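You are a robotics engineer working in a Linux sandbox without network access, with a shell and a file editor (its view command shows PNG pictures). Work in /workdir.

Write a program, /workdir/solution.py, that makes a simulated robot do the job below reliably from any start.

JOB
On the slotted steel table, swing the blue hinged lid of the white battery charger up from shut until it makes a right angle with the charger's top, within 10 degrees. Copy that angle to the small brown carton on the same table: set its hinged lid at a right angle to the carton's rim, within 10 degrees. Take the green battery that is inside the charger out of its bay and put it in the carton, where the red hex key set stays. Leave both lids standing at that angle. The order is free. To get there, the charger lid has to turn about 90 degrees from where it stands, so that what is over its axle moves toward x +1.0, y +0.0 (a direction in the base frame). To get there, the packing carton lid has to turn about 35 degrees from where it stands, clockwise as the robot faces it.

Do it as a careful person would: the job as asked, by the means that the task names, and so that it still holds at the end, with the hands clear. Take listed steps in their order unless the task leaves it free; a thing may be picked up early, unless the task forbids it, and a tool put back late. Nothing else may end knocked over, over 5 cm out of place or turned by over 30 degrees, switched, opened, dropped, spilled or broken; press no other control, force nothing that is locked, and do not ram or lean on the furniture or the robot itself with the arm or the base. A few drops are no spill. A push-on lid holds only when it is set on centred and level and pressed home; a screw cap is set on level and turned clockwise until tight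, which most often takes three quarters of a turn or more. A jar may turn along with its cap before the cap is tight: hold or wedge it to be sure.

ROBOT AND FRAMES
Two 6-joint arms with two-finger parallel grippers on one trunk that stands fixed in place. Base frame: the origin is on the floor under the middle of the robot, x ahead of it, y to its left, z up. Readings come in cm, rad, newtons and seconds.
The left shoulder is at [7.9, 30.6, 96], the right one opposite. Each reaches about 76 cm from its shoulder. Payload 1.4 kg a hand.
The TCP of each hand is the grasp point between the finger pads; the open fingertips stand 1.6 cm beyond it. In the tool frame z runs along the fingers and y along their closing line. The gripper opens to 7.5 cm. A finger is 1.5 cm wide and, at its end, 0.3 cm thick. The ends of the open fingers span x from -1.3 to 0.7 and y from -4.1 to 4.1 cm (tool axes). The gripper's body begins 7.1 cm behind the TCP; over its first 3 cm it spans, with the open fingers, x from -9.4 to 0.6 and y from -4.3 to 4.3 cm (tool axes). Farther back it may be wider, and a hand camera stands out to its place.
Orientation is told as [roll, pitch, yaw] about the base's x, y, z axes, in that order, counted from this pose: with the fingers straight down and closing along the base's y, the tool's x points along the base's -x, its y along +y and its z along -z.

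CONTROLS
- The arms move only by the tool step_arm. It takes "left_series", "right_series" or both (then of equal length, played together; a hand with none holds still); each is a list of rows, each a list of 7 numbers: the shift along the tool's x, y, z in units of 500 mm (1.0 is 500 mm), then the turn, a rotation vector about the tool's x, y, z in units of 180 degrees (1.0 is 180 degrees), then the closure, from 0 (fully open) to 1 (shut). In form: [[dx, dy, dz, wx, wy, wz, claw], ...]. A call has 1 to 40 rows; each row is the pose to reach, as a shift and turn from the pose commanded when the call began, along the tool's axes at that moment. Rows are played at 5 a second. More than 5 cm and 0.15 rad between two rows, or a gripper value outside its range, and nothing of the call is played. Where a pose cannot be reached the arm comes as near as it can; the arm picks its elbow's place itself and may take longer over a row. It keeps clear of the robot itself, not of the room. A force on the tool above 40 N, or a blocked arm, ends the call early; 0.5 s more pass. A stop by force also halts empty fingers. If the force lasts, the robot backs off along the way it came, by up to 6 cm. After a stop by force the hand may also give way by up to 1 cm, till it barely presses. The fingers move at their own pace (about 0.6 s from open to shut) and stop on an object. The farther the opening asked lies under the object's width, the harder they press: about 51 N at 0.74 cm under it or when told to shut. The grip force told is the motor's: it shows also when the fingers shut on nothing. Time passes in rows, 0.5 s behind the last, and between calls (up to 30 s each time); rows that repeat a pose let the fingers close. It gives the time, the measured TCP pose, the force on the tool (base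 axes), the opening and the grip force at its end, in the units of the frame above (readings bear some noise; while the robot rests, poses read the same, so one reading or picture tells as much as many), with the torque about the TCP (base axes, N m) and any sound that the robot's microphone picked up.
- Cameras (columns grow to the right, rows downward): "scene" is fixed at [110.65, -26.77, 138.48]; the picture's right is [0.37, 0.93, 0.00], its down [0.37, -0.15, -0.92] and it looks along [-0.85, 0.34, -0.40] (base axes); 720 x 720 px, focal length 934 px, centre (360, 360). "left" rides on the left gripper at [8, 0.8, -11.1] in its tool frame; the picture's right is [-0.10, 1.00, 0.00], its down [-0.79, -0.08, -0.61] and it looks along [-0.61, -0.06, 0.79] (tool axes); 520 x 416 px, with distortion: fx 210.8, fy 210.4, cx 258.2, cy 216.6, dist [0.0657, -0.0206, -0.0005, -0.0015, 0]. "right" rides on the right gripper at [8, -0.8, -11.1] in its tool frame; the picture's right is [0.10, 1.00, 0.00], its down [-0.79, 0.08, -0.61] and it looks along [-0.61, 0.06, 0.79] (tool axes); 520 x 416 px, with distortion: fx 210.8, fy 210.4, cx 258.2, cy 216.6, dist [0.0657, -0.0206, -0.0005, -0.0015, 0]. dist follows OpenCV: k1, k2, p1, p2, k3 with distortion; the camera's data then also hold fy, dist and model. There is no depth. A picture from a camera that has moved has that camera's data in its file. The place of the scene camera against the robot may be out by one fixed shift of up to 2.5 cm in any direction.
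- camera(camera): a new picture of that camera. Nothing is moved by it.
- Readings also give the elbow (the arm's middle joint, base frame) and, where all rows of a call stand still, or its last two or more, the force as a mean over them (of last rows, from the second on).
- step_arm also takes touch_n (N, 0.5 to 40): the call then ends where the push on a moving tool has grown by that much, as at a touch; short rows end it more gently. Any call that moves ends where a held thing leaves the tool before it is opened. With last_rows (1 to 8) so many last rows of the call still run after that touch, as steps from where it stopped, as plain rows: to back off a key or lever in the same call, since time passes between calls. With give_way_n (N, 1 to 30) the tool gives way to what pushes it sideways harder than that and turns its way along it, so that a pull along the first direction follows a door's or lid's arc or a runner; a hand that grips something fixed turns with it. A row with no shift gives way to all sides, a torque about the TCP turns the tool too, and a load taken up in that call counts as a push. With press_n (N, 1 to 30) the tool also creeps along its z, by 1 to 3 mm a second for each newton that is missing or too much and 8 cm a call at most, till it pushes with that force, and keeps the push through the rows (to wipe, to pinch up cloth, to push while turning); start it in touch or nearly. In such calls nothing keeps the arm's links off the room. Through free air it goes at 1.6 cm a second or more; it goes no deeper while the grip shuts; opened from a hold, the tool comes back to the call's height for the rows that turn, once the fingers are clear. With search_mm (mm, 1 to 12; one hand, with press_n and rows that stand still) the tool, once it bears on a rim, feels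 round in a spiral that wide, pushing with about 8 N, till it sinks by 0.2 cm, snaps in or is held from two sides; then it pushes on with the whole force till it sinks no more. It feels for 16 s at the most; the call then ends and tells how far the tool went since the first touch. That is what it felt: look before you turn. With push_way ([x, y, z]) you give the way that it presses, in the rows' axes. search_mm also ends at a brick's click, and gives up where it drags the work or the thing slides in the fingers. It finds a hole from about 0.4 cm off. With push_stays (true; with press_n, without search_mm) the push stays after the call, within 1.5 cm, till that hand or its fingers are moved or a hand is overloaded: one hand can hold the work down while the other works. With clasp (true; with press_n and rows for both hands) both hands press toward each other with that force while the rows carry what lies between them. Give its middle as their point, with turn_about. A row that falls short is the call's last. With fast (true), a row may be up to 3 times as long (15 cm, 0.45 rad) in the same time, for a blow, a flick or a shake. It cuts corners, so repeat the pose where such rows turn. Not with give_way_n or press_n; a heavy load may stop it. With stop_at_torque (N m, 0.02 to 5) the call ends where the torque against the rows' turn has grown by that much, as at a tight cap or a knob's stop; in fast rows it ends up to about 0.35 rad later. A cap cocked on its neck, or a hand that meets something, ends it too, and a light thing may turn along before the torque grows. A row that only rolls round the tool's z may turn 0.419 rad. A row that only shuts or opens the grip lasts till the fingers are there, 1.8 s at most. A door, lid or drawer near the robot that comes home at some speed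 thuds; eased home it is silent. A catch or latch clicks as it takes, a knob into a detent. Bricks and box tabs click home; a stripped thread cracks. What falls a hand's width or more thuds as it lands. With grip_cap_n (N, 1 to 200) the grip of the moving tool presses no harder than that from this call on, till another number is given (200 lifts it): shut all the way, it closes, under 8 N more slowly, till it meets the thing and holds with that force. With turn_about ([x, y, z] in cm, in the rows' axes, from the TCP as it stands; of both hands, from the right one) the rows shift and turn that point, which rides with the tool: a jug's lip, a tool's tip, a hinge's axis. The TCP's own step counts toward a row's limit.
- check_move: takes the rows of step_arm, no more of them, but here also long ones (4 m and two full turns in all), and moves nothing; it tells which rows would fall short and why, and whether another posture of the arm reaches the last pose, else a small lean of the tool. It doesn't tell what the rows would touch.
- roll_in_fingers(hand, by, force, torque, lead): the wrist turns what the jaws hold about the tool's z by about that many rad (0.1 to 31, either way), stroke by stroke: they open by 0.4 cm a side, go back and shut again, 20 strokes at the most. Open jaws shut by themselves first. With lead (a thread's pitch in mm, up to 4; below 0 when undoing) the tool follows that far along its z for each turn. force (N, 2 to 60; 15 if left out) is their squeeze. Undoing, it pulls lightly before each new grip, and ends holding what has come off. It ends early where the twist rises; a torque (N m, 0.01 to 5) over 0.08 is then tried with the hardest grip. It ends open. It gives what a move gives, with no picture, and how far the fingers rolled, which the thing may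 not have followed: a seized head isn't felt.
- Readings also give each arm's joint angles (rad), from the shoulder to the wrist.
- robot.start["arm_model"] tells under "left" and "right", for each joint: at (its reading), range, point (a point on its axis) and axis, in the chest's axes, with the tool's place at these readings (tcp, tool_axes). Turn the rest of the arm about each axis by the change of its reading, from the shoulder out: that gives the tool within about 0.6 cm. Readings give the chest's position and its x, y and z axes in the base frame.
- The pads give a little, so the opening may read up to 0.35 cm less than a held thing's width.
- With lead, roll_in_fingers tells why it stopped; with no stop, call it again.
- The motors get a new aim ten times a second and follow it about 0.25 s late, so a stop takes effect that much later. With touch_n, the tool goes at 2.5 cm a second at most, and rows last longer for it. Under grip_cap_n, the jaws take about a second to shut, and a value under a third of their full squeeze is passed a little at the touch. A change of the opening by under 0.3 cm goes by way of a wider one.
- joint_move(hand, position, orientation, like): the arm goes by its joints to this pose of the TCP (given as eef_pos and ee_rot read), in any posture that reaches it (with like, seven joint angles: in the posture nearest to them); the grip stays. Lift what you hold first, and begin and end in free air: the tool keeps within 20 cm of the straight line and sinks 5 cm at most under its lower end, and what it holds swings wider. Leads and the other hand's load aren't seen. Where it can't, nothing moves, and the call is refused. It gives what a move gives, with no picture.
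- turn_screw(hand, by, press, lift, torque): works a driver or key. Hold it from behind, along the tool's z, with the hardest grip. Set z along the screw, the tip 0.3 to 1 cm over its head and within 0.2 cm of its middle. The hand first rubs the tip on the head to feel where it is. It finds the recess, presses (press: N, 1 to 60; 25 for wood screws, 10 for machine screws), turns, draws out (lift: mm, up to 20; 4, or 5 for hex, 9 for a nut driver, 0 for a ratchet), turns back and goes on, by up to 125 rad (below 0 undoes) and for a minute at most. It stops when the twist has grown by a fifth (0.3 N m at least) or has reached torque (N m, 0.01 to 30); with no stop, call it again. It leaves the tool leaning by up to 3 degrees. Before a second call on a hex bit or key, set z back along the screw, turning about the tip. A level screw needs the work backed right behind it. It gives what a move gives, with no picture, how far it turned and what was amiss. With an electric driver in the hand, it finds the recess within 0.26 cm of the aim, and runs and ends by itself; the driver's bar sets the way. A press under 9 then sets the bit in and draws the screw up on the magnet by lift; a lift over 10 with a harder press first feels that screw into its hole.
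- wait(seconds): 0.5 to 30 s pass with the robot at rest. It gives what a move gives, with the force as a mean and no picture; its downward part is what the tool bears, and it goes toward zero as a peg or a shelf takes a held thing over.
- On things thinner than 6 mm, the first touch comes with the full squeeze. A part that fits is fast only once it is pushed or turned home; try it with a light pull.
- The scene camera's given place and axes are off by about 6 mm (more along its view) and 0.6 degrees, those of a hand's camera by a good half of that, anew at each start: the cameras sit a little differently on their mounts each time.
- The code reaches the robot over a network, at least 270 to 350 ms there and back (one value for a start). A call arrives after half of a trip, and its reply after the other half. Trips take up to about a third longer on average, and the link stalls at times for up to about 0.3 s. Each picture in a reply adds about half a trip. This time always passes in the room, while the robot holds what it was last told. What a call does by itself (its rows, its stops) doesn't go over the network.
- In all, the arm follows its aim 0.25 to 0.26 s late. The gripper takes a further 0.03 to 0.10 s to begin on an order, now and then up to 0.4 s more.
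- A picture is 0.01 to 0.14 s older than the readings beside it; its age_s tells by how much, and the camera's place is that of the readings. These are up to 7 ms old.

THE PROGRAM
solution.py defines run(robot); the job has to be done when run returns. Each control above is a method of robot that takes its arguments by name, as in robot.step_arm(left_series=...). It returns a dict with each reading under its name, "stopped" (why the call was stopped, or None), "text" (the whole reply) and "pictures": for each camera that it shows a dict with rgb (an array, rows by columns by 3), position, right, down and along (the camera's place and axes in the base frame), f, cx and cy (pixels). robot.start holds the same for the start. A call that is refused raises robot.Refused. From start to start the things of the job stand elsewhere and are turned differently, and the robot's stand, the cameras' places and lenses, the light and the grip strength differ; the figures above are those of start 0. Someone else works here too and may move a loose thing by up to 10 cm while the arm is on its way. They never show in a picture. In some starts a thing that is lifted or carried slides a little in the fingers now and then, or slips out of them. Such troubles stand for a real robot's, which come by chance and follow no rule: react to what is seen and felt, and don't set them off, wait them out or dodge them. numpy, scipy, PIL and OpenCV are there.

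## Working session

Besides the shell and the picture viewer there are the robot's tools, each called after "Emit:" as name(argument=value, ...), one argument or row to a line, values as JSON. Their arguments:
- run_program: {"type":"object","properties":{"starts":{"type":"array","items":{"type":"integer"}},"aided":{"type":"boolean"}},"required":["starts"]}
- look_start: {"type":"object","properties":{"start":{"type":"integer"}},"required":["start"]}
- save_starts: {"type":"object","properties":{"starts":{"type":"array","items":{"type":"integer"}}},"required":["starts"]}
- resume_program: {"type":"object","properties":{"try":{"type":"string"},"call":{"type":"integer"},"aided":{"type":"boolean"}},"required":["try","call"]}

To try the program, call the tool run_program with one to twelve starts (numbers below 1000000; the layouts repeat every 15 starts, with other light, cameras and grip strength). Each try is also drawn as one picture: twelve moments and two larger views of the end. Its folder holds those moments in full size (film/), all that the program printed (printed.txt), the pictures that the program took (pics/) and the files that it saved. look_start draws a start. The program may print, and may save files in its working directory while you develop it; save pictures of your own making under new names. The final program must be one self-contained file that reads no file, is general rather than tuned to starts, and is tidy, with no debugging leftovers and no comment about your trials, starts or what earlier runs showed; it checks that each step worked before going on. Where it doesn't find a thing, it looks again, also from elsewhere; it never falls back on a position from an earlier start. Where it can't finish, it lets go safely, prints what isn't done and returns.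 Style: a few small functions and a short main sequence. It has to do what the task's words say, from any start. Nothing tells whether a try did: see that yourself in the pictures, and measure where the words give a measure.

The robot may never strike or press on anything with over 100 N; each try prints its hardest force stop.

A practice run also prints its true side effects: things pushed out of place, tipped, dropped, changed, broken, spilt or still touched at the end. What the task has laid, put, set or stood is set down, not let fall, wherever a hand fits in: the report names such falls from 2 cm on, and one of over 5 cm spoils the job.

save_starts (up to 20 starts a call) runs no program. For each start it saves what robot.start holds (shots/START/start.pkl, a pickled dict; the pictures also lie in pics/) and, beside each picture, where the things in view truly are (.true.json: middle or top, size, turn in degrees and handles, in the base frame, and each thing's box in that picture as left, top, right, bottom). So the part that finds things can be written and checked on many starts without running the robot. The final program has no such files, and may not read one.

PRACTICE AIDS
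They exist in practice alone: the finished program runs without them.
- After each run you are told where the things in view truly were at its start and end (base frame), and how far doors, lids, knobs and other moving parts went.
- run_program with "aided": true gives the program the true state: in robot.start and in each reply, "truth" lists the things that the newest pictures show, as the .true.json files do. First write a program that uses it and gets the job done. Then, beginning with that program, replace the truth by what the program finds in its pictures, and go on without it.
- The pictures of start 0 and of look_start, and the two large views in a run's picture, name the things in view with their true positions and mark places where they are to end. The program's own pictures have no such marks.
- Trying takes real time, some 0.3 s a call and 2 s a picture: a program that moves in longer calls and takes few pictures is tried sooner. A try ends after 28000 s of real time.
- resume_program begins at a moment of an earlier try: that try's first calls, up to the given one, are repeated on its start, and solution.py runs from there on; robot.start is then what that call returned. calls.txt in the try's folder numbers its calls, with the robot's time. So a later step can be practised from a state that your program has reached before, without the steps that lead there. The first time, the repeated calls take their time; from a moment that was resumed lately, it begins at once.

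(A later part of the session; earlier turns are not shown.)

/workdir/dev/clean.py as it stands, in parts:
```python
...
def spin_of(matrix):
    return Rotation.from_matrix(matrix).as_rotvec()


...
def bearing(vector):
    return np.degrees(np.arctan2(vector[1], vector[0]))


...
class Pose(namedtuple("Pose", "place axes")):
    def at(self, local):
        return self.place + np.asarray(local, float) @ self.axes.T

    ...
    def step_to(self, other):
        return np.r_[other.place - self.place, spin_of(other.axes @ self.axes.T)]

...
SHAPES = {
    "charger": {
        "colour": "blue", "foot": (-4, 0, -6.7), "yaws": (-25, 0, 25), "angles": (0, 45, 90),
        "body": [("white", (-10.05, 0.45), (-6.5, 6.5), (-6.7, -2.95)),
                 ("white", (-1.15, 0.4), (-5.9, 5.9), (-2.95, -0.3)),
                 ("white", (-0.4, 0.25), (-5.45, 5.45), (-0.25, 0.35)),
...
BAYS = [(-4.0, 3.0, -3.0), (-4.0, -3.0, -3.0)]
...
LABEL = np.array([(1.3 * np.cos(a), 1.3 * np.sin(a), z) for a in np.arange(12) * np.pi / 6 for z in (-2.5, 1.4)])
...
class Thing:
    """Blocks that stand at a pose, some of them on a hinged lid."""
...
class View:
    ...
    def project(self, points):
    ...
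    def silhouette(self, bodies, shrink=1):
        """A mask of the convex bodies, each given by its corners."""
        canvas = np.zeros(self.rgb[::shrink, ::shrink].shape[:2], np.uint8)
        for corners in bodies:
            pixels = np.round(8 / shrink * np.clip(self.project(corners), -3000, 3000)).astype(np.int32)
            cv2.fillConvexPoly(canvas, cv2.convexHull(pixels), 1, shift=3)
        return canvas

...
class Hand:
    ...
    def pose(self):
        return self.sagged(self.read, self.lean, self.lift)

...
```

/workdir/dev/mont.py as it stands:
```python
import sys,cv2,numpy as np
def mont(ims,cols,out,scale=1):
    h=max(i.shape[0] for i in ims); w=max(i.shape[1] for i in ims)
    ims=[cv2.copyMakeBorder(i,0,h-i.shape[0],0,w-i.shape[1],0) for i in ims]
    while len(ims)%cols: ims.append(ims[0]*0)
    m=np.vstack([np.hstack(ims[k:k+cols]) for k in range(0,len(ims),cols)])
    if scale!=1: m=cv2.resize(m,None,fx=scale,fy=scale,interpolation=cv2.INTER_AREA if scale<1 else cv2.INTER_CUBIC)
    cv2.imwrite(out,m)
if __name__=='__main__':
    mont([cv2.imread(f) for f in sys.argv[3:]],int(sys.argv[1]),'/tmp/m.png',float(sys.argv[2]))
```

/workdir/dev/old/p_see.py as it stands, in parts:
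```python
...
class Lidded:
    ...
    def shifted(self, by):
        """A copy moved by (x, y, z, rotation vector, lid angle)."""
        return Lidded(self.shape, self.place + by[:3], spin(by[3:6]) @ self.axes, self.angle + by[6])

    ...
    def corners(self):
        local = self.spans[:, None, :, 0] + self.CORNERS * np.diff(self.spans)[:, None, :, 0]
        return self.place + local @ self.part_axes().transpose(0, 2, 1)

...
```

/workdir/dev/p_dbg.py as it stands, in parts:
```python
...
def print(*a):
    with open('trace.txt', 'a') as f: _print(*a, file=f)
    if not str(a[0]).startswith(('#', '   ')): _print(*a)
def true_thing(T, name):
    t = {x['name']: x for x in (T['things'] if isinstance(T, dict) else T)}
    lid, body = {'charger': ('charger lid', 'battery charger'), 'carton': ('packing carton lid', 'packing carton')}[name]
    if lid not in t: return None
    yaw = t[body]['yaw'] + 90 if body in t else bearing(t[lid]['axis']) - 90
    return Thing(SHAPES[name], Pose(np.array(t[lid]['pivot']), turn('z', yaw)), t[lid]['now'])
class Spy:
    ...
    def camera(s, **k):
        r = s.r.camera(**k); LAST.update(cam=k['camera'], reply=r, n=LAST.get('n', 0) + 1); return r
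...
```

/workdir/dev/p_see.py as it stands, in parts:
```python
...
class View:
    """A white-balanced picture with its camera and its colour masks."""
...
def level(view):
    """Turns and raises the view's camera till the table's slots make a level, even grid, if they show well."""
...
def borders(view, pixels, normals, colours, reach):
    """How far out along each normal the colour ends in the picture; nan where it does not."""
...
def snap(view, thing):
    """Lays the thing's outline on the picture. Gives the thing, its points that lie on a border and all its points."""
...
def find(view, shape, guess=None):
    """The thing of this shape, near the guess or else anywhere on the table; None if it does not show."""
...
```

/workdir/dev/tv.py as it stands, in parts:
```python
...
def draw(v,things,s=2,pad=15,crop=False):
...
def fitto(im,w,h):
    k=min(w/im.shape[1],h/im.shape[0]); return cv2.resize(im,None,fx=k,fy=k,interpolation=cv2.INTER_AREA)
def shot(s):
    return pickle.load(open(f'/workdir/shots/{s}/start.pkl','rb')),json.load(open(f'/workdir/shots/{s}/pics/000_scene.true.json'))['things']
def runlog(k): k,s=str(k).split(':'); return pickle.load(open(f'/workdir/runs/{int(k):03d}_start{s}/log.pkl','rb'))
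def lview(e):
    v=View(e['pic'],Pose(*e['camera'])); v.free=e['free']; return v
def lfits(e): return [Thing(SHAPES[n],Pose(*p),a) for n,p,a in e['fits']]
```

View /tmp/m.png

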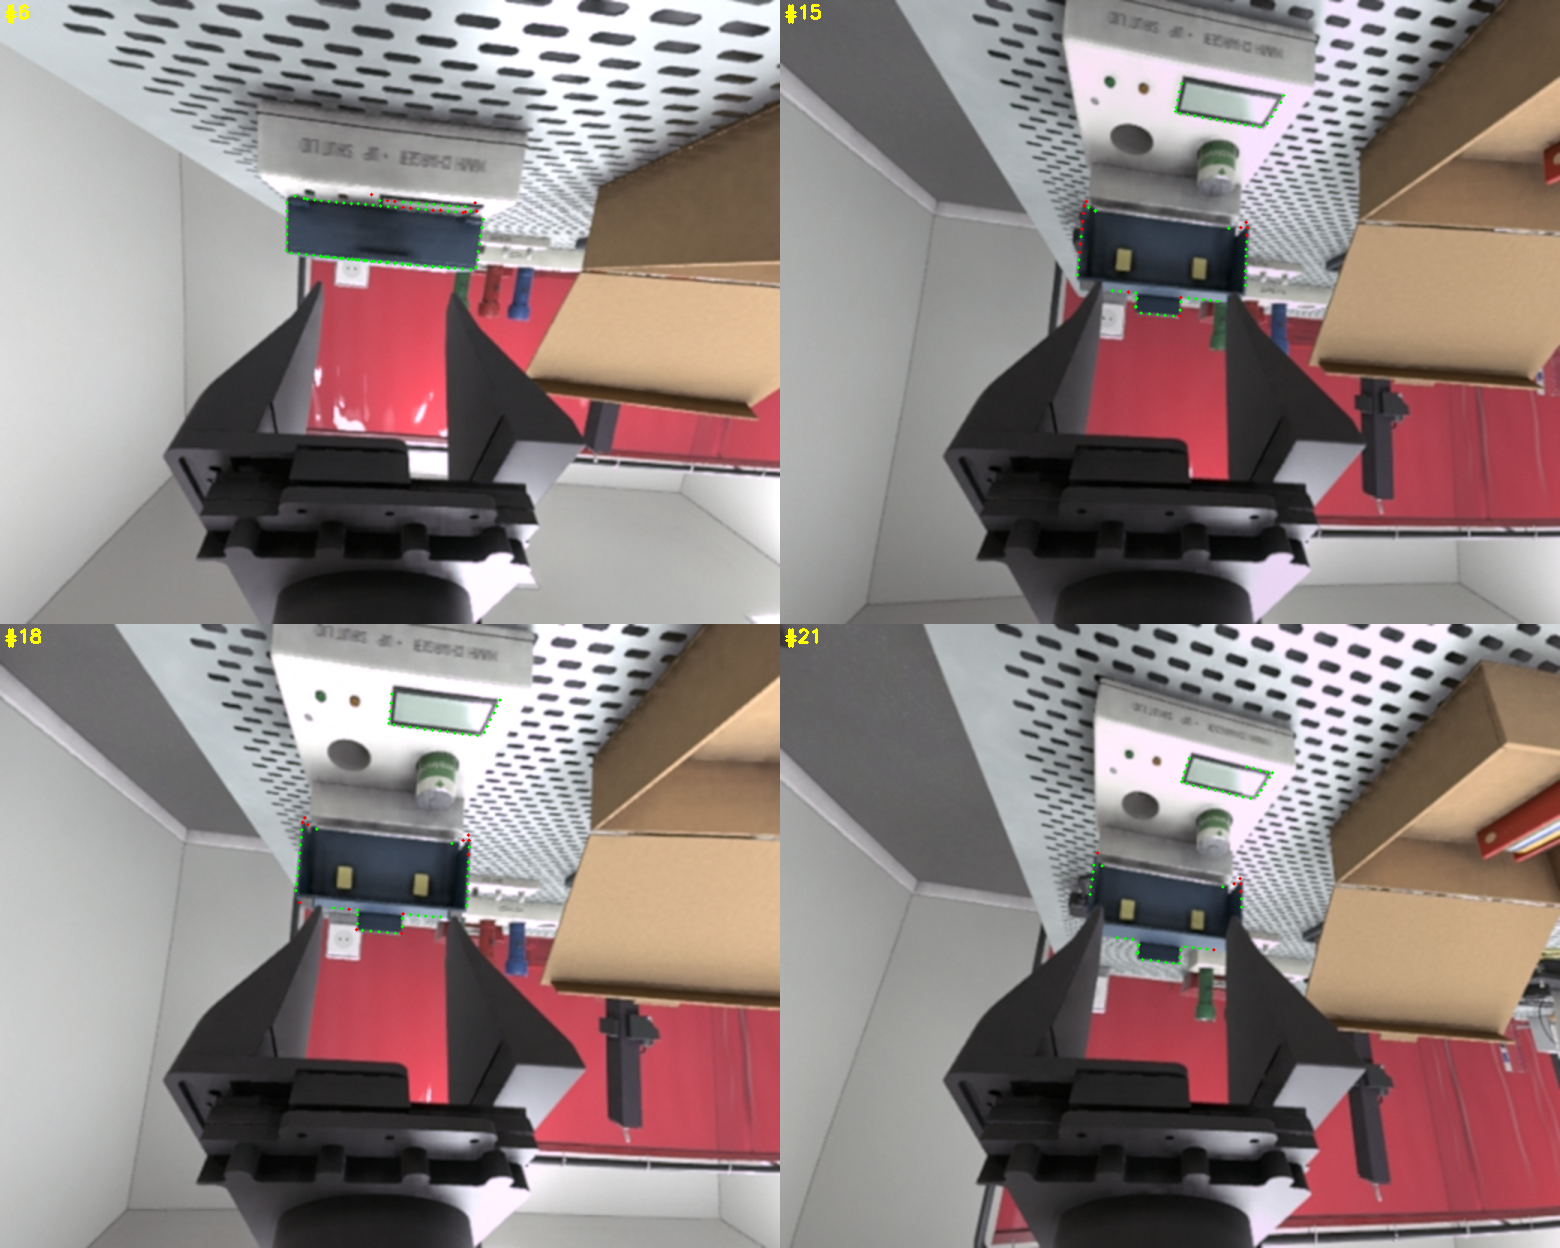

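```bash
cd /workdir/dev; cat > t5.py <<'EOF'
from tv import *
ims=[]
for run in ('9:11','9:12','9:1'):
    L=[e for e in runlog(run) if e['cam']!='scene' and e['fits'] and e['fits'][0][0]=='charger' and e['fits'][0][2]>60]
    for e in L[2:8]:
        v=lview(e); ch=lfits(e)[0]
        p=v.project(ch.pose.at((-4,3,-1.8))); x,y=np.round(p).astype(int)
        if not(30<x<490 and 30<y<386): continue
        im=np.clip(v.rgb,0,255).astype(np.uint8)[y-30:y+30,x-30:x+30,::-1]; im=cv2.resize(im,None,fx=4,fy=4,interpolation=cv2.INTER_NEAREST)
        log=np.log(cv2.GaussianBlur(v.rgb,(0,0),0.7)+3); red,blue=log[...,0]-log[...,1],log[...,2]-log[...,1]
        sil=v.silhouette([ch.pose.at(BAYS[0]+np.maximum(LABEL,(-2,-2,0.1)))])>0
        print(run,e['n'],sil.sum(),'red',np.percentile(red[sil],(10,25,50)),'blue',np.percentile(blue[sil],(10,25,50)),v.rgb[sil][np.argsort(red[sil])[sil.sum()//5]])
        m=((red<-0.12)&(blue<-0.12))[y-30:y+30,x-30:x+30].astype(np.uint8)*255
        m=cv2.cvtColor(cv2.resize(m,None,fx=4,fy=4,interpolation=cv2.INTER_NEAREST),cv2.COLOR_GRAY2BGR)
        c,_=cv2.findContours(cv2.resize(sil[y-30:y+30,x-30:x+30].astype(np.uint8),None,fx=4,fy=4,interpolation=cv2.INTER_NEAREST),0,1); cv2.drawContours(m,c,-1,(0,0,255),1)
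        ims.append(np.vstack([im,m]))
mont(ims,6,'/tmp/m.png')
EOF
python3 t5.py; cat calib.py
```

```text
9:11 18 659 red [-0.26 -0.18 -0.08] blue [-0.28 -0.22 -0.11] [ 99.14 125.    97.18]
9:11 21 465 red [-0.22 -0.16 -0.05] blue [-0.26 -0.2  -0.09] [ 89.5 109.   86.5]
9:11 25 207 red [-0.19 -0.17 -0.06] blue [-0.24 -0.21 -0.1 ] [ 94.01 116.    90.06]
9:11 30 184 red [-0.17 -0.14 -0.04] blue [-0.23 -0.19 -0.08] [ 96.13 116.    89.84]
9:11 33 605 red [-0.26 -0.19 -0.1 ] blue [-0.29 -0.23 -0.13] [ 90.26 114.    89.38]
9:12 21 421 red [-0.21 -0.15 -0.01] blue [-0.28 -0.2  -0.07] [ 97.36 119.    90.2 ]
9:12 25 228 red [-0.23 -0.17 -0.06] blue [-0.3  -0.23 -0.12] [45.99 59.   41.33]
9:12 30 196 red [-0.2  -0.17 -0.04] blue [-0.28 -0.23 -0.09] [101.51 120.    97.1 ]
9:12 33 510 red [-0.25 -0.18 -0.05] blue [-0.31 -0.23 -0.09] [ 89.51 114.    83.93]
9:1 20 677 red [-0.26 -0.19 -0.08] blue [-0.31 -0.24 -0.12] [117.33 148.   111.95]
9:1 23 384 red [-0.18 -0.14 -0.01] blue [-0.26 -0.2  -0.07] [108.12 126.   103.83]
9:1 25 1236 red [-0.18 -0.12  0.  ] blue [-0.23 -0.16 -0.04] [171.84 198.   167.09]
9:1 27 215 red [-0.2  -0.16 -0.06] blue [-0.26 -0.22 -0.11] [126.71 150.   120.88]
9:1 32 173 red [-0.18 -0.13 -0.05] blue [-0.24 -0.19 -0.1 ] [127.57 153.   120.71]
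9:1 35 456 red [-0.22 -0.17 -0.05] blue [-0.29 -0.22 -0.11] [117.54 144.   109.88]
from tv import *
from scipy.optimize import least_squares
from scipy.sparse import lil_matrix
src=open('p_see.py').read(); i=src.index('def outline'); j=src.index('def borders')
exec(src[i:j].replace('def outline','def outline2').replace('edge, run, points, pixels = edge[keep]','share=share[keep]; edge, run, points, pixels = edge[keep]').replace('thing.on_lid[edge[keep] // 12]','edge[keep],share[keep]'))
D=dict(w=5.9,front=-6.6,top=.25,low=-3.45,sk=-1.1,tab=-8.2,tw=1.8,tl=-.05,tt=.25,ft=-7.2,f0=4.7,f1=5.6,fz=-3.2,d0=-9.4,d1=-7.3,dy0=-.3,dy1=4.9,back=.1,hr=.25,ht=.35,hw=5.6,dz=-3.45,wx=-1.0)
def shape(d):
    g=type('g',(),d)
    return {"name": "charger", "colour": "blue", "hinge": 6.7,
    "body": [("white", (-10.05, 0.45), (-6.5, 6.5), (-6.7, g.dz-.05)),("white", (g.wx, 0.4), (-g.w, g.w), (-3.5, -0.3)),("white", (-g.hr, .25), (-g.hw, g.hw), (-0.25, g.ht)),
             ("dark", (g.d0,g.d1), (g.dy0,g.dy1), (g.dz-.1, g.dz))],
    "lid": [("blue", (g.front, g.back), (-g.w, g.w), (0.0, g.top)),("blue", (g.front, g.front+.2), (-g.w, g.w), (g.low, 0.0)),
            ("blue", (g.front+.2, g.sk), (-g.w, .2-g.w), (g.low, 0.0)),("blue", (g.front+.2, g.sk), (g.w-.2, g.w), (g.low, 0.0)),
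            ("blue", (g.tab, g.front), (-g.tw, g.tw), (g.tl, g.tt)),
            ("blue", (g.ft, g.front), (-g.f1, -g.f0), (g.low, g.fz)),("blue", (g.ft, g.front), (g.f0, g.f1), (g.low, g.fz))]}
items=[]
for run,ops in(('002_start0',[7.5,7.5,7.5,0,7.5]),('003_start5',[7.5,0,0,0,0,0,0,0,0,7.5,7.5]),('004_start14',[7.5]*20)):
    L=[x for x in pickle.load(open(f'../runs/{run}/log.pkl','rb')) if x[1]=='right']
    for k,((tag,cam,r),op) in enumerate(zip(L,ops)):
        if run[2]=='4' and k%5>1 or run[2]=='2' and k==0: continue
        v=hview(r['pictures'][cam],cam,op); th=true_things(r['truth'])[0]; items.append([v,coarse(v,th),th,[3,3,3,.06,.06,.06,.1]])
for s in (0,5,6,7,11,13,14,20,21,26,30):
    st,T=shot(s); v=View(st['pictures']['scene']); th=true_things(T)[0]; items.append([v,coarse(v,th),th,[3,3,3,.01,.01,.01,.1]])
keys=list(D); x0=np.array([D[k] for k in keys]); x=x0.copy()
for it in range(4):
    sh=shape(dict(zip(keys,x))); obs=[]
    for I in items:
        I[1]=snap_to(I[0],Lidded(sh,I[1].place,I[1].axes,I[2].angle),I[3],(14,10,7,5,3,3) if it==0 else (4,3))
        v,th=I[:2]; pts,n,c,e,s=outline2(v,th); px=v.project(pts); o=borders(v,px,n,c,5 if it<2 else 3); ok=np.isfinite(o)
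        obs.append((e[ok],s[ok],n[ok],(px+o[:,None]*n)[ok]))
    def res(z,sel=None):
        sh=shape(dict(zip(keys,z[:len(x)]))); out=[]
        for k,(I,(e,s,n,t)) in enumerate(zip(items,obs)):
            d=z[len(x)+6*k:][:6]
            th=Lidded(sh,I[1].place,I[1].axes,I[1].angle).shifted(np.r_[d[:3],d[3:]/20,0]); en=th.corners()[:,np.array(th.EDGES)].reshape(-1,2,3)[e]
            out.append(((I[0].project(en[:,0]+s[:,None]*(en[:,1]-en[:,0]))-t)*n).sum(1))
        out.append((z[:len(x)]-x0)*np.array([300 if k=='w' else 3 for k in keys]))
        return np.concatenate(out)
    z=np.r_[x,np.zeros(6*len(items))]; S=lil_matrix((len(res(z)),len(z))); S[:,:len(x)]=1; a=0
    for k,ob in enumerate(obs): S[a:a+len(ob[0]),len(x)+6*k:len(x)+6*k+6]=1; a+=len(ob[0])
    r=least_squares(res,z,jac_sparsity=S,loss='soft_l1',f_scale=.5,max_nfev=15); x=r.x[:len(x)]
    print(np.median(abs(r.fun)),{k:round(float(v),2) for k,v in zip(keys,x)})
for v,f,th,_ in items:
    if hasattr(v,'tcp'):
        print(v.tcp,'tcp err',f.local(v.tcp)-th.local(v.tcp),'rot',np.degrees(spin_of(f.axes.T@th.axes)),round(f.support,2),f.seen,th.angle)
mont([fitto(draw(items[k][0],[items[k][1]],4),450,400) for k in(0,3,6,9,10,12,13,15)],4,'/tmp/m.png')
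```

View /tmp/m.png

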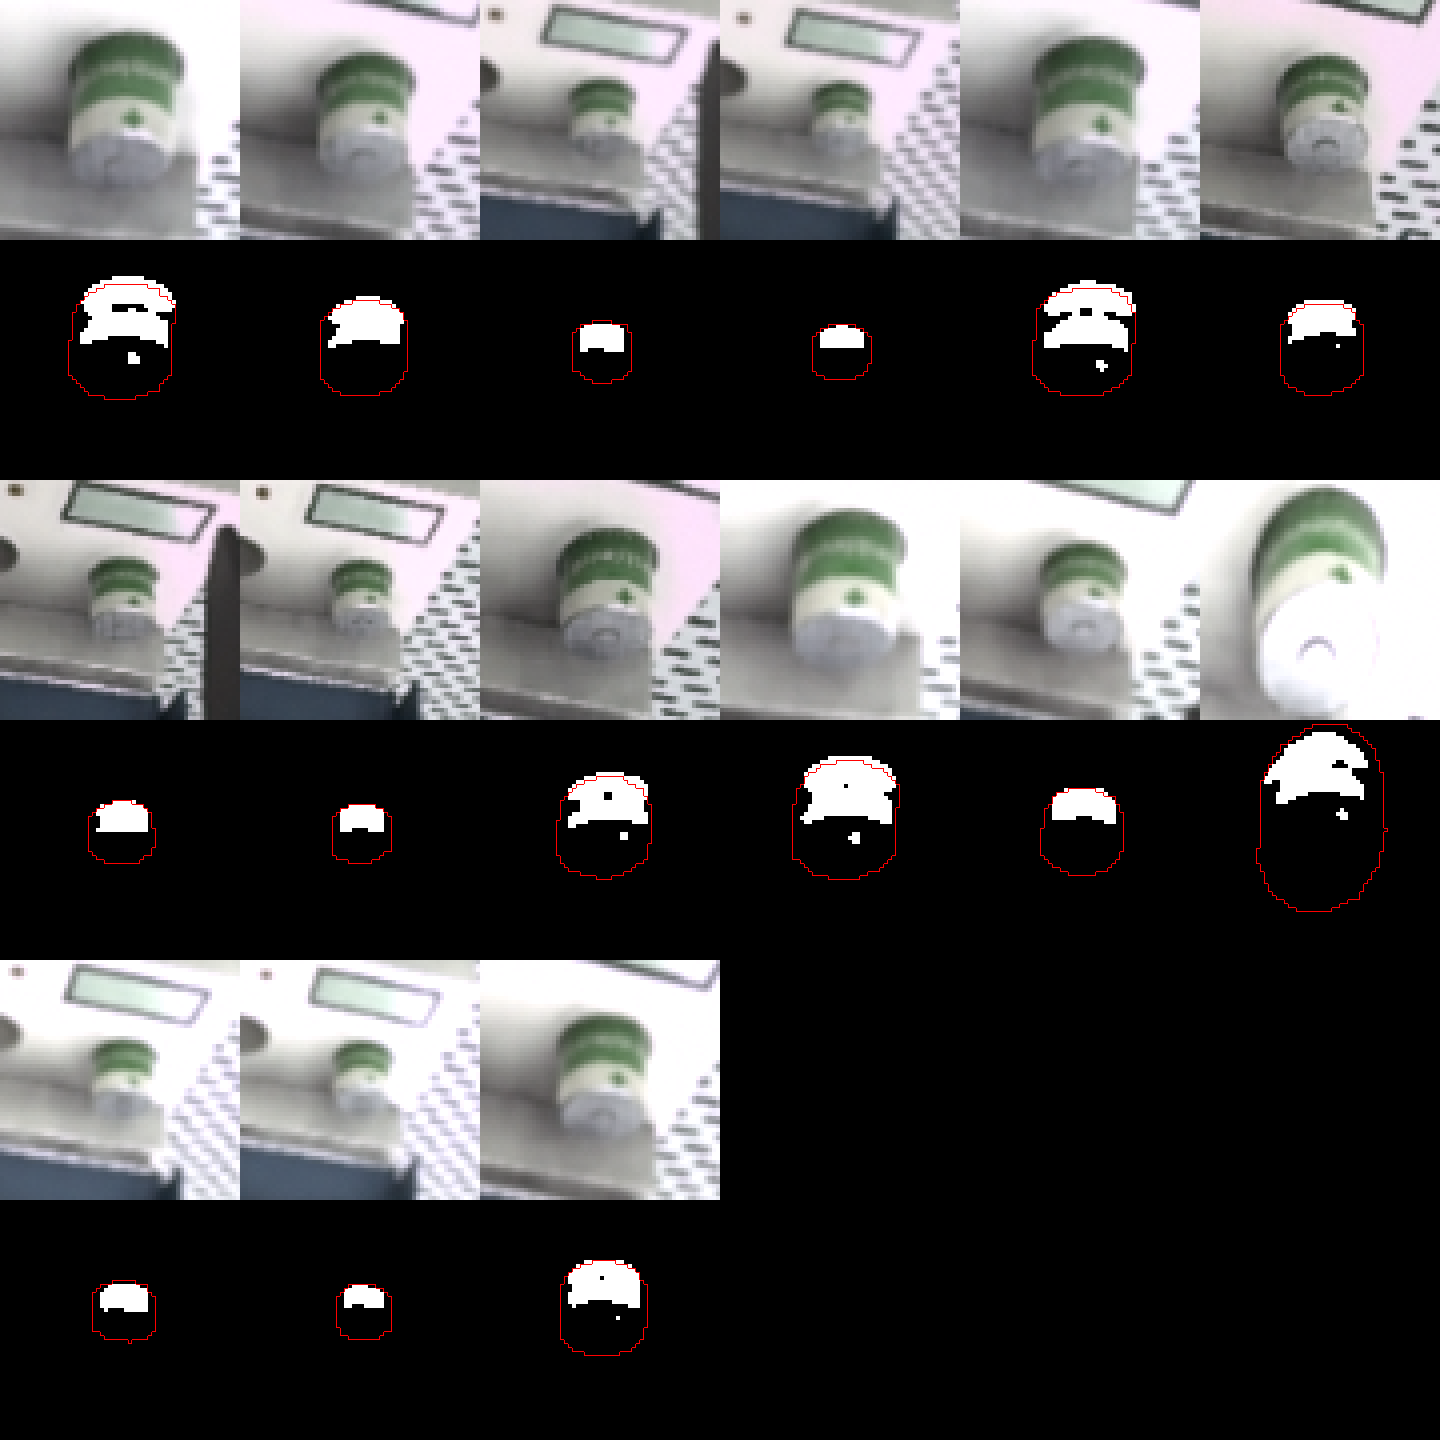

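```bash
cd /workdir/dev; cat > t6.py <<'EOF'
from tv import *
ims=[]
for run,ns in (('9:11',(15,23,25,19)),('9:1',(20,25))):
    for e in runlog(run):
        if e['n'] in ns:
            v=lview(e); ch=lfits(e)[0]; T=true_thing(e['truth'],'charger'); print(e['n'],ch.angle,T.angle,ch.pose.place-T.pose.place,np.degrees(spin_of(ch.pose.axes)))
            ims.append(fitto(draw(v,[ch],6,12,True),780,620))
mont(ims,2,'/tmp/m.png')
EOF
python3 t6.py
```

```text
15 88.94461839361671 92.1 [-0.47  0.6   0.01] [ 0.02 -0.01  0.75]
19 90.42942133827555 92.1 [-0.28  0.51 -0.01] [-0.05 -0.1   0.2 ]
23 93.01156100004512 92.1 [-0.75  0.37  0.11] [0.03 0.   0.16]
25 90.5496938083897 92.1 [-0.39  0.39 -0.01] [ 0.   -0.    0.84]
20 87.8316146474258 92.4 [-0.44 -0.05  0.02] [-0.01 -0.01  0.64]
25 92.64715803342446 92.4 [-0.82 -0.1   0.05] [-0.01  0.    1.17]
```

View /tmp/m.png

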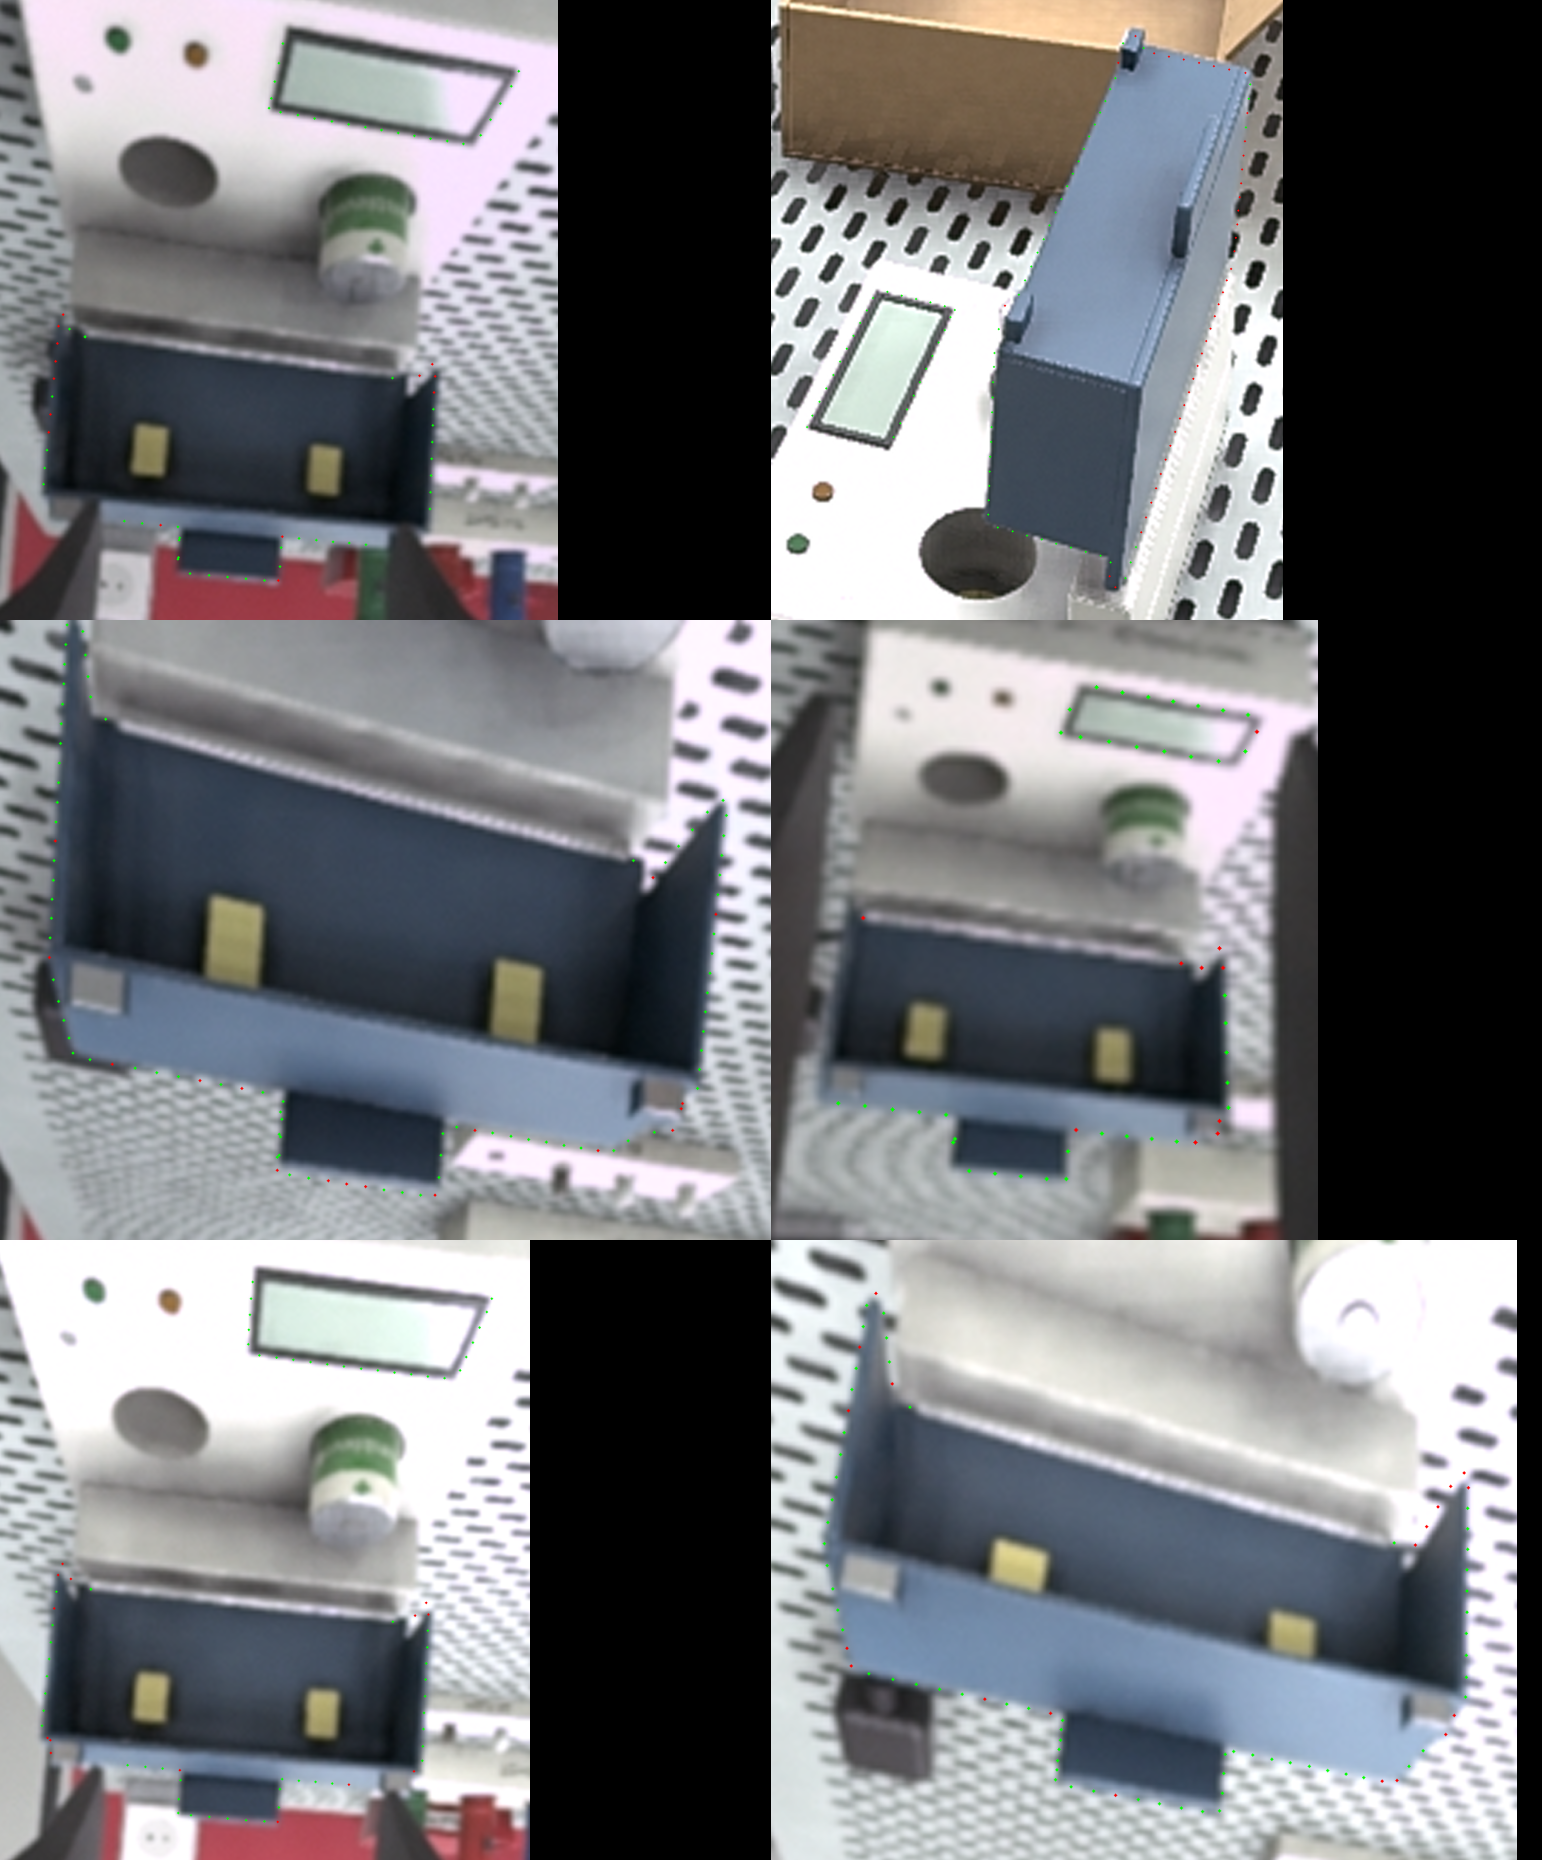

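```bash
cd /workdir/dev; cat > calib.py <<'EOF'
from tv import *
from scipy.sparse import lil_matrix
src=open('p_see.py').read(); i=src.index('def outline'); j=src.index('def borders')
exec(src[i:j].replace('def outline','def outline2').replace('thing.on_lid[edge[keep] // 12]','edge[keep],np.concatenate([(np.arange(n) + 0.7) / (n + 0.4) for n in counts])[keep]'))
D=dict(w=5.9,front=-6.5,top=.3,low=-2.95,sk=-1.15,tab=-8.1,tw=1.75,tl=-.05,tt=.3,ft=-7.15,f0=4.75,f1=5.6,fz=-2.5,fl=-2.95,d0=-9.55,d1=-7.25,dy0=-.55,dy1=5.0,back=-.3,dz=-2.9)
def shape(d):
    g=type('g',(),d)
    return {**SHAPES['charger'],
    "body": [("white", (-10.05, 0.45), (-6.5, 6.5), (-6.7, g.dz-.05)),("white", (-1.15, 0.4), (-5.9, 5.9), (-2.95, -0.3)),("white", (-0.4, 0.25), (-5.45, 5.45), (-0.25, 0.35)),
             ("dark", (g.d0,g.d1), (g.dy0,g.dy1), (g.dz-.1, g.dz))],
    "lid": [("blue", (g.front, g.back), (-g.w, g.w), (0.0, g.top)),("blue", (g.front, g.front+.2), (-g.w, g.w), (g.low, 0.0)),
            ("blue", (g.front+.2, g.sk), (-g.w, .2-g.w), (g.low, 0.0)),("blue", (g.front+.2, g.sk), (g.w-.2, g.w), (g.low, 0.0)),
            ("blue", (g.tab, g.front), (-g.tw, g.tw), (g.tl, g.tt)),
            ("blue", (g.ft, g.front), (-g.f1, -g.f0), (g.fl, g.fz)),("blue", (g.ft, g.front), (g.f0, g.f1), (g.fl, g.fz))]}
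items=[]
for run in sys.argv[1:]:
    seen=[]
    for e in runlog(run):
        if e['fits'] and e['fits'][0][0]=='charger':
            ch=lfits(e)[0]; T=true_thing(e['truth'],'charger')
            key=np.r_[e['camera'][0],T.angle]
            if any(norm(key-k)<2 for k in seen): continue
            seen.append(key); items.append([lview(e),ch,T,run,e['n']])
for s in (0,5,6,7,11,13,14,20,21,26,30):
    st,T=shot(s); v=View(st['pictures']['scene']); level(v); T=true_thing(T,'charger'); items.append([v,find(v,SHAPES['charger'],T),T,'shot',s])
keys=list(D); x0=np.array([D[k] for k in keys]); x=x0.copy()
for I in items: I[1]=Thing(I[1].shape,Pose(np.r_[I[1].pose.place[:2],91.7],I[2].pose.axes),I[2].angle)
for it in range(5):
    sh=shape(dict(zip(keys,x))); obs=[]
    for I in items:
        I[1]=Thing(sh,I[1].pose,I[1].angle)
        v,th=I[:2]; pts,n,c,e,s=outline2(v,th); px=v.project(pts); o=borders(v,px,n,c,(8,5,3,3,3)[it]); ok=np.isfinite(o)
        obs.append((e[ok],s[ok],n[ok],(px+o[:,None]*n)[ok]))
    def moved(z,k,sh):
        d=z[len(x)+6*k:][:6]; return Thing(sh,items[k][1].pose,items[k][1].angle).shifted(np.r_[d[:3],d[3:]/20,0])
    def res(z):
        sh=shape(dict(zip(keys,z[:len(x)]))); out=[];pr=[]
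        for k,(I,(e,s,n,t)) in enumerate(zip(items,obs)):
            th=moved(z,k,sh); en=th.corners()[:,th.EDGES].reshape(-1,2,3)[e]
            out.append(((I[0].project(en[:,0]+s[:,None]*(en[:,1]-en[:,0]))-t)*n).sum(1))
            out.append(np.r_[(th.pose.place[2]-91.7)*8,np.degrees(I[2].pose.step_to(th.pose)[3:])*(3,3,1)])
        out.append((z[:len(x)]-x0)*3)
        return np.concatenate(out)
    z=np.r_[x,np.zeros(6*len(items))]; S=lil_matrix((len(res(z)),len(z))); S[:,:len(x)]=1; a=0
    for k,ob in enumerate(obs): S[a:a+len(ob[0])+4,len(x)+6*k:len(x)+6*k+6]=1; a+=len(ob[0])+4
    r=least_squares(res,z,jac_sparsity=S,loss='soft_l1',f_scale=.5,max_nfev=15); x=r.x[:len(x)]
    for k,I in enumerate(items): I[1]=moved(r.x,k,sh)
    print(np.median(abs(r.fun)),{k:round(float(v),2) for k,v in zip(keys,x)})
sh=shape(dict(zip(keys,x)))
for v,f,T,run,n in items:
    a,h,c=snap(v,Thing(sh,f.pose,f.angle)); b,h0,c0=snap(v,Thing(SHAPES['charger'],f.pose,f.angle))
    print(run,n,v.camera.place.round(),T.angle,f'new {a.angle-T.angle:.1f} {h}/{c} old {b.angle-T.angle:.1f} {h0}/{c0}',a.pose.place-T.pose.place,f'{bearing(a.pose.axes[:,0])-bearing(T.pose.axes[:,0]):.1f}')
EOF
python3 calib.py 9:11 9:12 9:1 | tr -s ' '
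```

```text
0.2899748984941269 {'w': 6.0, 'front': -6.47, 'top': 0.37, 'low': -2.87, 'sk': -1.2, 'tab': -7.97, 'tw': 1.74, 'tl': -0.05, 'tt': 0.38, 'ft': -6.71, 'f0': 4.73, 'f1': 5.65, 'fz': -1.9, 'fl': -2.88, 'd0': -9.42, 'd1': -7.01, 'dy0': -0.51, 'dy1': 5.03, 'back': -0.24, 'dz': -3.05}
0.27429508303513483 {'w': 6.02, 'front': -6.43, 'top': 0.35, 'low': -2.88, 'sk': -1.15, 'tab': -7.94, 'tw': 1.76, 'tl': -0.02, 'tt': 0.37, 'ft': -6.81, 'f0': 4.78, 'f1': 5.64, 'fz': -2.02, 'fl': -2.9, 'd0': -9.44, 'd1': -7.02, 'dy0': -0.5, 'dy1': 5.04, 'back': -0.18, 'dz': -3.06}
0.25785183725475386 {'w': 6.02, 'front': -6.43, 'top': 0.35, 'low': -2.87, 'sk': -1.16, 'tab': -7.94, 'tw': 1.76, 'tl': -0.01, 'tt': 0.36, 'ft': -6.83, 'f0': 4.79, 'f1': 5.68, 'fz': -2.04, 'fl': -2.9, 'd0': -9.46, 'd1': -7.04, 'dy0': -0.51, 'dy1': 5.03, 'back': -0.19, 'dz': -3.04}
0.2577938419029401 {'w': 6.02, 'front': -6.43, 'top': 0.35, 'low': -2.88, 'sk': -1.16, 'tab': -7.94, 'tw': 1.76, 'tl': -0.0, 'tt': 0.36, 'ft': -6.89, 'f0': 4.78, 'f1': 5.69, 'fz': -2.09, 'fl': -2.88, 'd0': -9.47, 'd1': -7.05, 'dy0': -0.51, 'dy1': 5.02, 'back': -0.19, 'dz': -3.02}
0.2542853979694255 {'w': 6.02, 'front': -6.44, 'top': 0.36, 'low': -2.87, 'sk': -1.17, 'tab': -7.95, 'tw': 1.76, 'tl': -0.01, 'tt': 0.35, 'ft': -7.01, 'f0': 4.78, 'f1': 5.71, 'fz': -2.45, 'fl': -2.85, 'd0': -9.46, 'd1': -7.05, 'dy0': -0.51, 'dy1': 5.02, 'back': -0.2, 'dz': -3.02}
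9:11 1 [ 69. -68. 138.] 0.1 new -0.6 84/89 old 0.7 82/94 [-0.18 0.5 -0.08] 0.0
9:11 4 [ 35. -22. 104.] 0.1 new -0.5 96/96 old 0.8 88/93 [-0.3 0.64 -0.14] -0.1
9:11 6 [ 33. -22. 93.] 0.1 new 1.9 78/82 old 2.4 69/80 [-0.31 0.54 -0.45] -0.3
9:11 8 [ 33. -25. 92.] 0.1 new 1.6 73/82 old 2.2 72/81 [-0.33 0.28 -0.36] -1.2
9:11 15 [ 35. -24. 104.] 92.1 new 0.7 72/74 old -3.7 60/70 [-0.58 0.62 0.07] -0.1
9:11 19 [ 69. -68. 138.] 92.1 new 0.2 82/120 old -0.4 80/117 [-0.5 0.64 0.02] -0.4
9:11 21 [ 35. -26. 107.] 92.1 new -0.1 55/57 old -3.9 54/57 [-0.54 0.35 0.04] 0.1
9:11 23 [ 42. -25. 107.] 92.1 new -0.1 85/97 old 1.3 83/94 [-0.45 0.46 -0.06] -0.1
9:11 25 [ 26. -28. 110.] 92.1 new 0.8 43/48 old -1.5 40/48 [-0.36 0.4 -0.02] -0.1
9:11 30 [ 25. -28. 114.] 92.1 new 1.5 44/55 old -1.8 43/51 [-0.24 0.49 0. ] 0.1
9:11 33 [ 34. -26. 103.] 92.1 new 0.4 76/83 old -3.6 66/76 [-0.63 0.64 0.13] 0.1
9:11 35 [ 39. -25. 106.] 92.1 new -0.4 79/81 old -3.9 74/82 [-0.68 0.5 0.07] -0.0
9:11 37 [ 25. -28. 106.] 92.1 new 3.1 74/86 old -2.3 51/61 [-0.43 0.4 -0.02] 0.2
9:11 39 [ 20. -36. 110.] 92.1 new -1.5 27/31 old -3.7 25/31 [-0.36 0.64 -0.06] 1.4
9:11 44 [ 38. -26. 103.] 92.1 new -0.1 90/102 old -3.6 79/100 [-0.83 0.34 0.3 ] -0.2
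9:11 46 [ 25. -28. 103.] 92.1 new -6.8 72/92 old -9.0 62/87 [ 0.32 0.49 -0.46] -1.3
9:11 53 [ 42. -25. 111.] 92.1 new -0.2 75/79 old -3.4 62/82 [-0.79 0.5 0.06] -0.5
9:11 60 [ 34. -27. 99.] 92.1 new -8.0 77/83 old -6.1 70/81 [-0.41 0.51 -0.01] -0.8
9:11 62 [ 42. -25. 103.] 92.1 new 0.2 76/88 old 0.2 74/90 [-0.85 0.47 0.19] -0.7
9:11 69 [ 36. -26. 109.] 92.1 new 0.1 57/63 old -2.1 56/60 [-0.34 0.83 -0.03] -0.4
9:11 73 [ 24. -28. 99.] 92.1 new -8.9 80/91 old -9.2 74/92 [ 0.1 0.32 -0.11] -1.0
9:11 78 [ 34. -27. 110.] 92.1 new -0.4 75/80 old -2.8 66/78 [-0.48 0.67 -0. ] -0.1
9:11 82 [ 24. -28. 110.] 92.1 new 1.0 49/56 old -1.2 47/55 [-0.41 0.51 -0.05] -0.2
9:12 1 [113. -25. 124.] 0.1 new -0.1 80/81 old 0.8 78/81 [-0.19 -0.43 0.02] 0.2
9:12 4 [ 30. -24. 104.] 0.1 new -0.7 92/95 old 0.5 92/94 [-1.11 0.18 -0.12] -0.2
9:12 8 [ 27. -22. 93.] 0.1 new 1.9 77/83 old 3.2 77/84 [-1.08 0.27 -0.51] -0.2
9:12 17 [ 29. -22. 104.] 91.4 new -1.3 67/69 old -4.8 61/69 [-1.28 0.24 0.06] 0.2
9:12 19 [113. -25. 124.] 91.4 new -0.3 103/109 old 1.2 96/108 [-0.44 -0.44 0.15] -0.2
9:12 21 [ 32. -26. 110.] 91.4 new -0.1 49/52 old -1.8 50/52 [-1.3 0.13 -0.02] -0.0
9:12 23 [ 38. -26. 111.] 91.4 new 0.8 74/85 old 0.7 68/84 [-1.69 0.26 0.21] -0.5
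9:12 25 [ 22. -28. 109.] 91.4 new 1.1 66/74 old -0.6 67/77 [-1.08 0.26 -0.05] 0.1
9:12 30 [ 21. -28. 113.] 91.4 new 0.4 74/78 old -2.4 71/76 [-1.2 0.19 -0.04] 0.1
9:12 33 [ 30. -27. 107.] 91.4 new 0.3 61/62 old -3.7 55/62 [-1.32 0.29 0.03] 0.1
9:12 35 [ 37. -26. 103.] 91.4 new 0.3 87/92 old 0.5 75/91 [-1.52 0.22 0.13] -0.5
9:12 37 [ 21. -28. 106.] 91.4 new -0.7 79/86 old -3.2 77/87 [-1.14 0.12 -0. ] 0.1
9:12 39 [ 20. -36. 110.] 91.4 new -0.4 32/35 old 3.5 40/48 [-0.99 0.4 -0.03] 0.2
9:12 42 [ 30. -27. 103.] 91.4 new -0.5 75/80 old -3.5 58/72 [-1.24 0.29 0.03] 0.1
9:12 44 [ 37. -26. 107.] 91.4 new 0.3 79/91 old 0.4 75/91 [-1.57 0.23 0.16] -0.1
9:12 46 [ 20. -28. 103.] 91.4 new 0.7 89/106 old -10.4 55/72 [-1.17 0.1 0.06] 0.2
9:12 53 [ 34. -26. 106.] 91.4 new -0.7 81/83 old -4.2 73/84 [-1.41 0.29 0.09] 0.1
9:12 62 [ 34. -26. 103.] 91.4 new -0.8 87/95 old -4.3 77/98 [-1.38 0.24 0.15] 0.0
9:12 69 [ 30. -28. 99.] 91.4 new -2.4 117/127 old -5.5 112/122 [-1.11 0.36 -0.03] 0.1
9:12 73 [ 20. -28. 99.] 91.4 new -6.9 100/110 old -9.5 101/108 [-0.88 0.12 -0.08] -0.2
9:12 78 [ 30. -27. 111.] 91.4 new -0.4 74/78 old -2.7 70/77 [-1.29 0.33 0.04] 0.0
9:12 80 [ 36. -26. 110.] 91.4 new -0.5 73/81 old -1.6 66/81 [-1.4 0.33 0.03] 0.1
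9:12 82 [ 20. -28. 110.] 91.4 new -0.3 73/80 old -3.1 65/73 [-1.2 0.14 0.01] 0.1
9:1 1 [104. -31. 133.] 0.1 new 0.1 97/120 old 1.5 99/114 [-0.59 1.46 -0.31] -0.5
9:1 4 [ 29. -22. 104.] 0.1 new -0.7 91/92 old 0.7 89/92 [-0.38 -0.14 -0.12] -0.0
9:1 6 [ 27. -23. 92.] 0.1 new 1.4 77/82 old 2.2 75/78 [-0.44 0.02 -0.33] 0.4
9:1 8 [ 28. -25. 92.] 0.1 new 1.3 73/80 old 2.1 72/82 [-0.49 -0.28 -0.32] -1.3
9:1 17 [ 30. -25. 104.] 92.4 new 2.7 87/92 old -3.4 61/71 [-0.62 0.11 0.06] -0.0
9:1 21 [104. -31. 133.] 92.4 new -0.1 110/118 old -0.1 104/115 [-0.6 1.22 0.13] -0.5
9:1 23 [ 31. -26. 110.] 92.4 new -0.1 47/58 old -2.9 46/57 [-0.56 -0.38 -0.02] -0.0
9:1 25 [ 38. -24. 110.] 92.4 new 0.4 67/83 old 0.2 66/82 [-0.67 -0.06 -0.01] -0.6
9:1 27 [ 21. -28. 110.] 92.4 new 0.7 41/45 old -1.8 39/45 [-0.51 -0.24 -0.03] -0.4
9:1 32 [ 20. -28. 114.] 92.4 new 0.1 36/49 old -1.1 36/47 [-0.27 -0.07 -0.01] 0.0
9:1 35 [ 30. -26. 107.] 92.4 new 0.2 65/74 old -2.7 58/70 [-0.63 -0.22 0.01] -0.1
9:1 37 [ 37. -24. 107.] 92.4 new 0.5 81/93 old 0.7 73/93 [-0.75 -0.07 0.06] -0.7
9:1 39 [ 20. -28. 107.] 92.4 new -0.6 45/52 old -2.8 46/53 [-0.38 -0.06 -0.02] -0.2
9:1 41 [ 20. -36. 110.] 92.4 new 0.6 39/42 old 2.5 43/47 [-0.7 -0.39 0.01] 0.0
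9:1 44 [ 29. -26. 102.] 92.4 new 1.3 89/104 old -4.1 67/79 [-0.62 0.09 0.1 ] 0.0
9:1 46 [ 34. -25. 107.] 92.4 new -0.4 82/89 old -4.0 74/90 [-0.66 -0.17 0.01] -0.1
9:1 48 [ 19. -28. 103.] 92.4 new -5.7 73/87 old -7.7 61/76 [ 0.46 0.1 -0.5 ] -1.4
9:1 53 [ 32. -26. 106.] 92.4 new 0.8 55/61 old -2.1 52/65 [-0.69 -0.13 -0. ] -0.0
9:1 55 [ 33. -25. 103.] 92.4 new -0.2 89/103 old -4.5 77/101 [-0.66 -0.02 0.08] 0.0
9:1 64 [ 35. -25. 110.] 92.4 new -0.1 77/84 old -3.0 67/83 [-0.69 -0.23 -0.03] 0.0
9:1 71 [ 29. -26. 99.] 92.4 new -0.6 60/64 old -1.0 53/65 [-0.45 -0.04 -0.02] -0.4
9:1 75 [ 19. -28. 99.] 92.4 new -1.5 43/52 old -1.5 66/76 [-0.2 -0.11 -0.1 ] -0.7
shot 0 [111. -27. 137.] 0.1 new -0.1 101/118 old 1.0 97/115 [ 0.84 0.8 -0.05] -0.1
shot 5 [105. -86. 149.] 0.1 new -0.3 73/79 old 1.4 73/77 [ 1.27 0.52 -0.02] 0.3
shot 6 [ 98. -54. 123.] 0.1 new -0.0 103/111 old 1.7 98/112 [-1.12 0.26 -0.01] 0.5
shot 7 [ 86. -59. 138.] 0.1 new -0.2 89/94 old 1.2 81/98 [ 0.02 -0.13 -0.01] 0.5
shot 11 [ 69. -68. 138.] 0.1 new -0.6 84/89 old 0.7 84/94 [-0.21 0.48 -0.06] 0.0
shot 13 [116. -1. 132.] 0.1 new -0.2 65/87 old 0.5 70/89 [-1.05 0.35 -0.12] 0.0
shot 14 [120. -20. 124.] 0.1 new -0.0 111/115 old 0.5 93/108 [ 0.53 -0.2 -0. ] 0.3
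shot 20 [ 81. -61. 140.] 0.1 new -0.2 79/83 old 2.1 78/82 [ 0.26 -0.62 -0.12] 0.0
shot 21 [ 69. -70. 131.] 0.1 new -0.3 75/81 old 2.1 66/88 [-0.33 0.3 0.03] 0.3
shot 26 [ 71. -71. 132.] 0.1 new -0.3 77/78 old 1.3 65/79 [-0.45 -0.23 0.01] 0.0
shot 30 [121. -3. 119.] 0.1 new -0.1 71/87 old 0.7 66/88 [-0.86 0.68 0.01] -0.2
```

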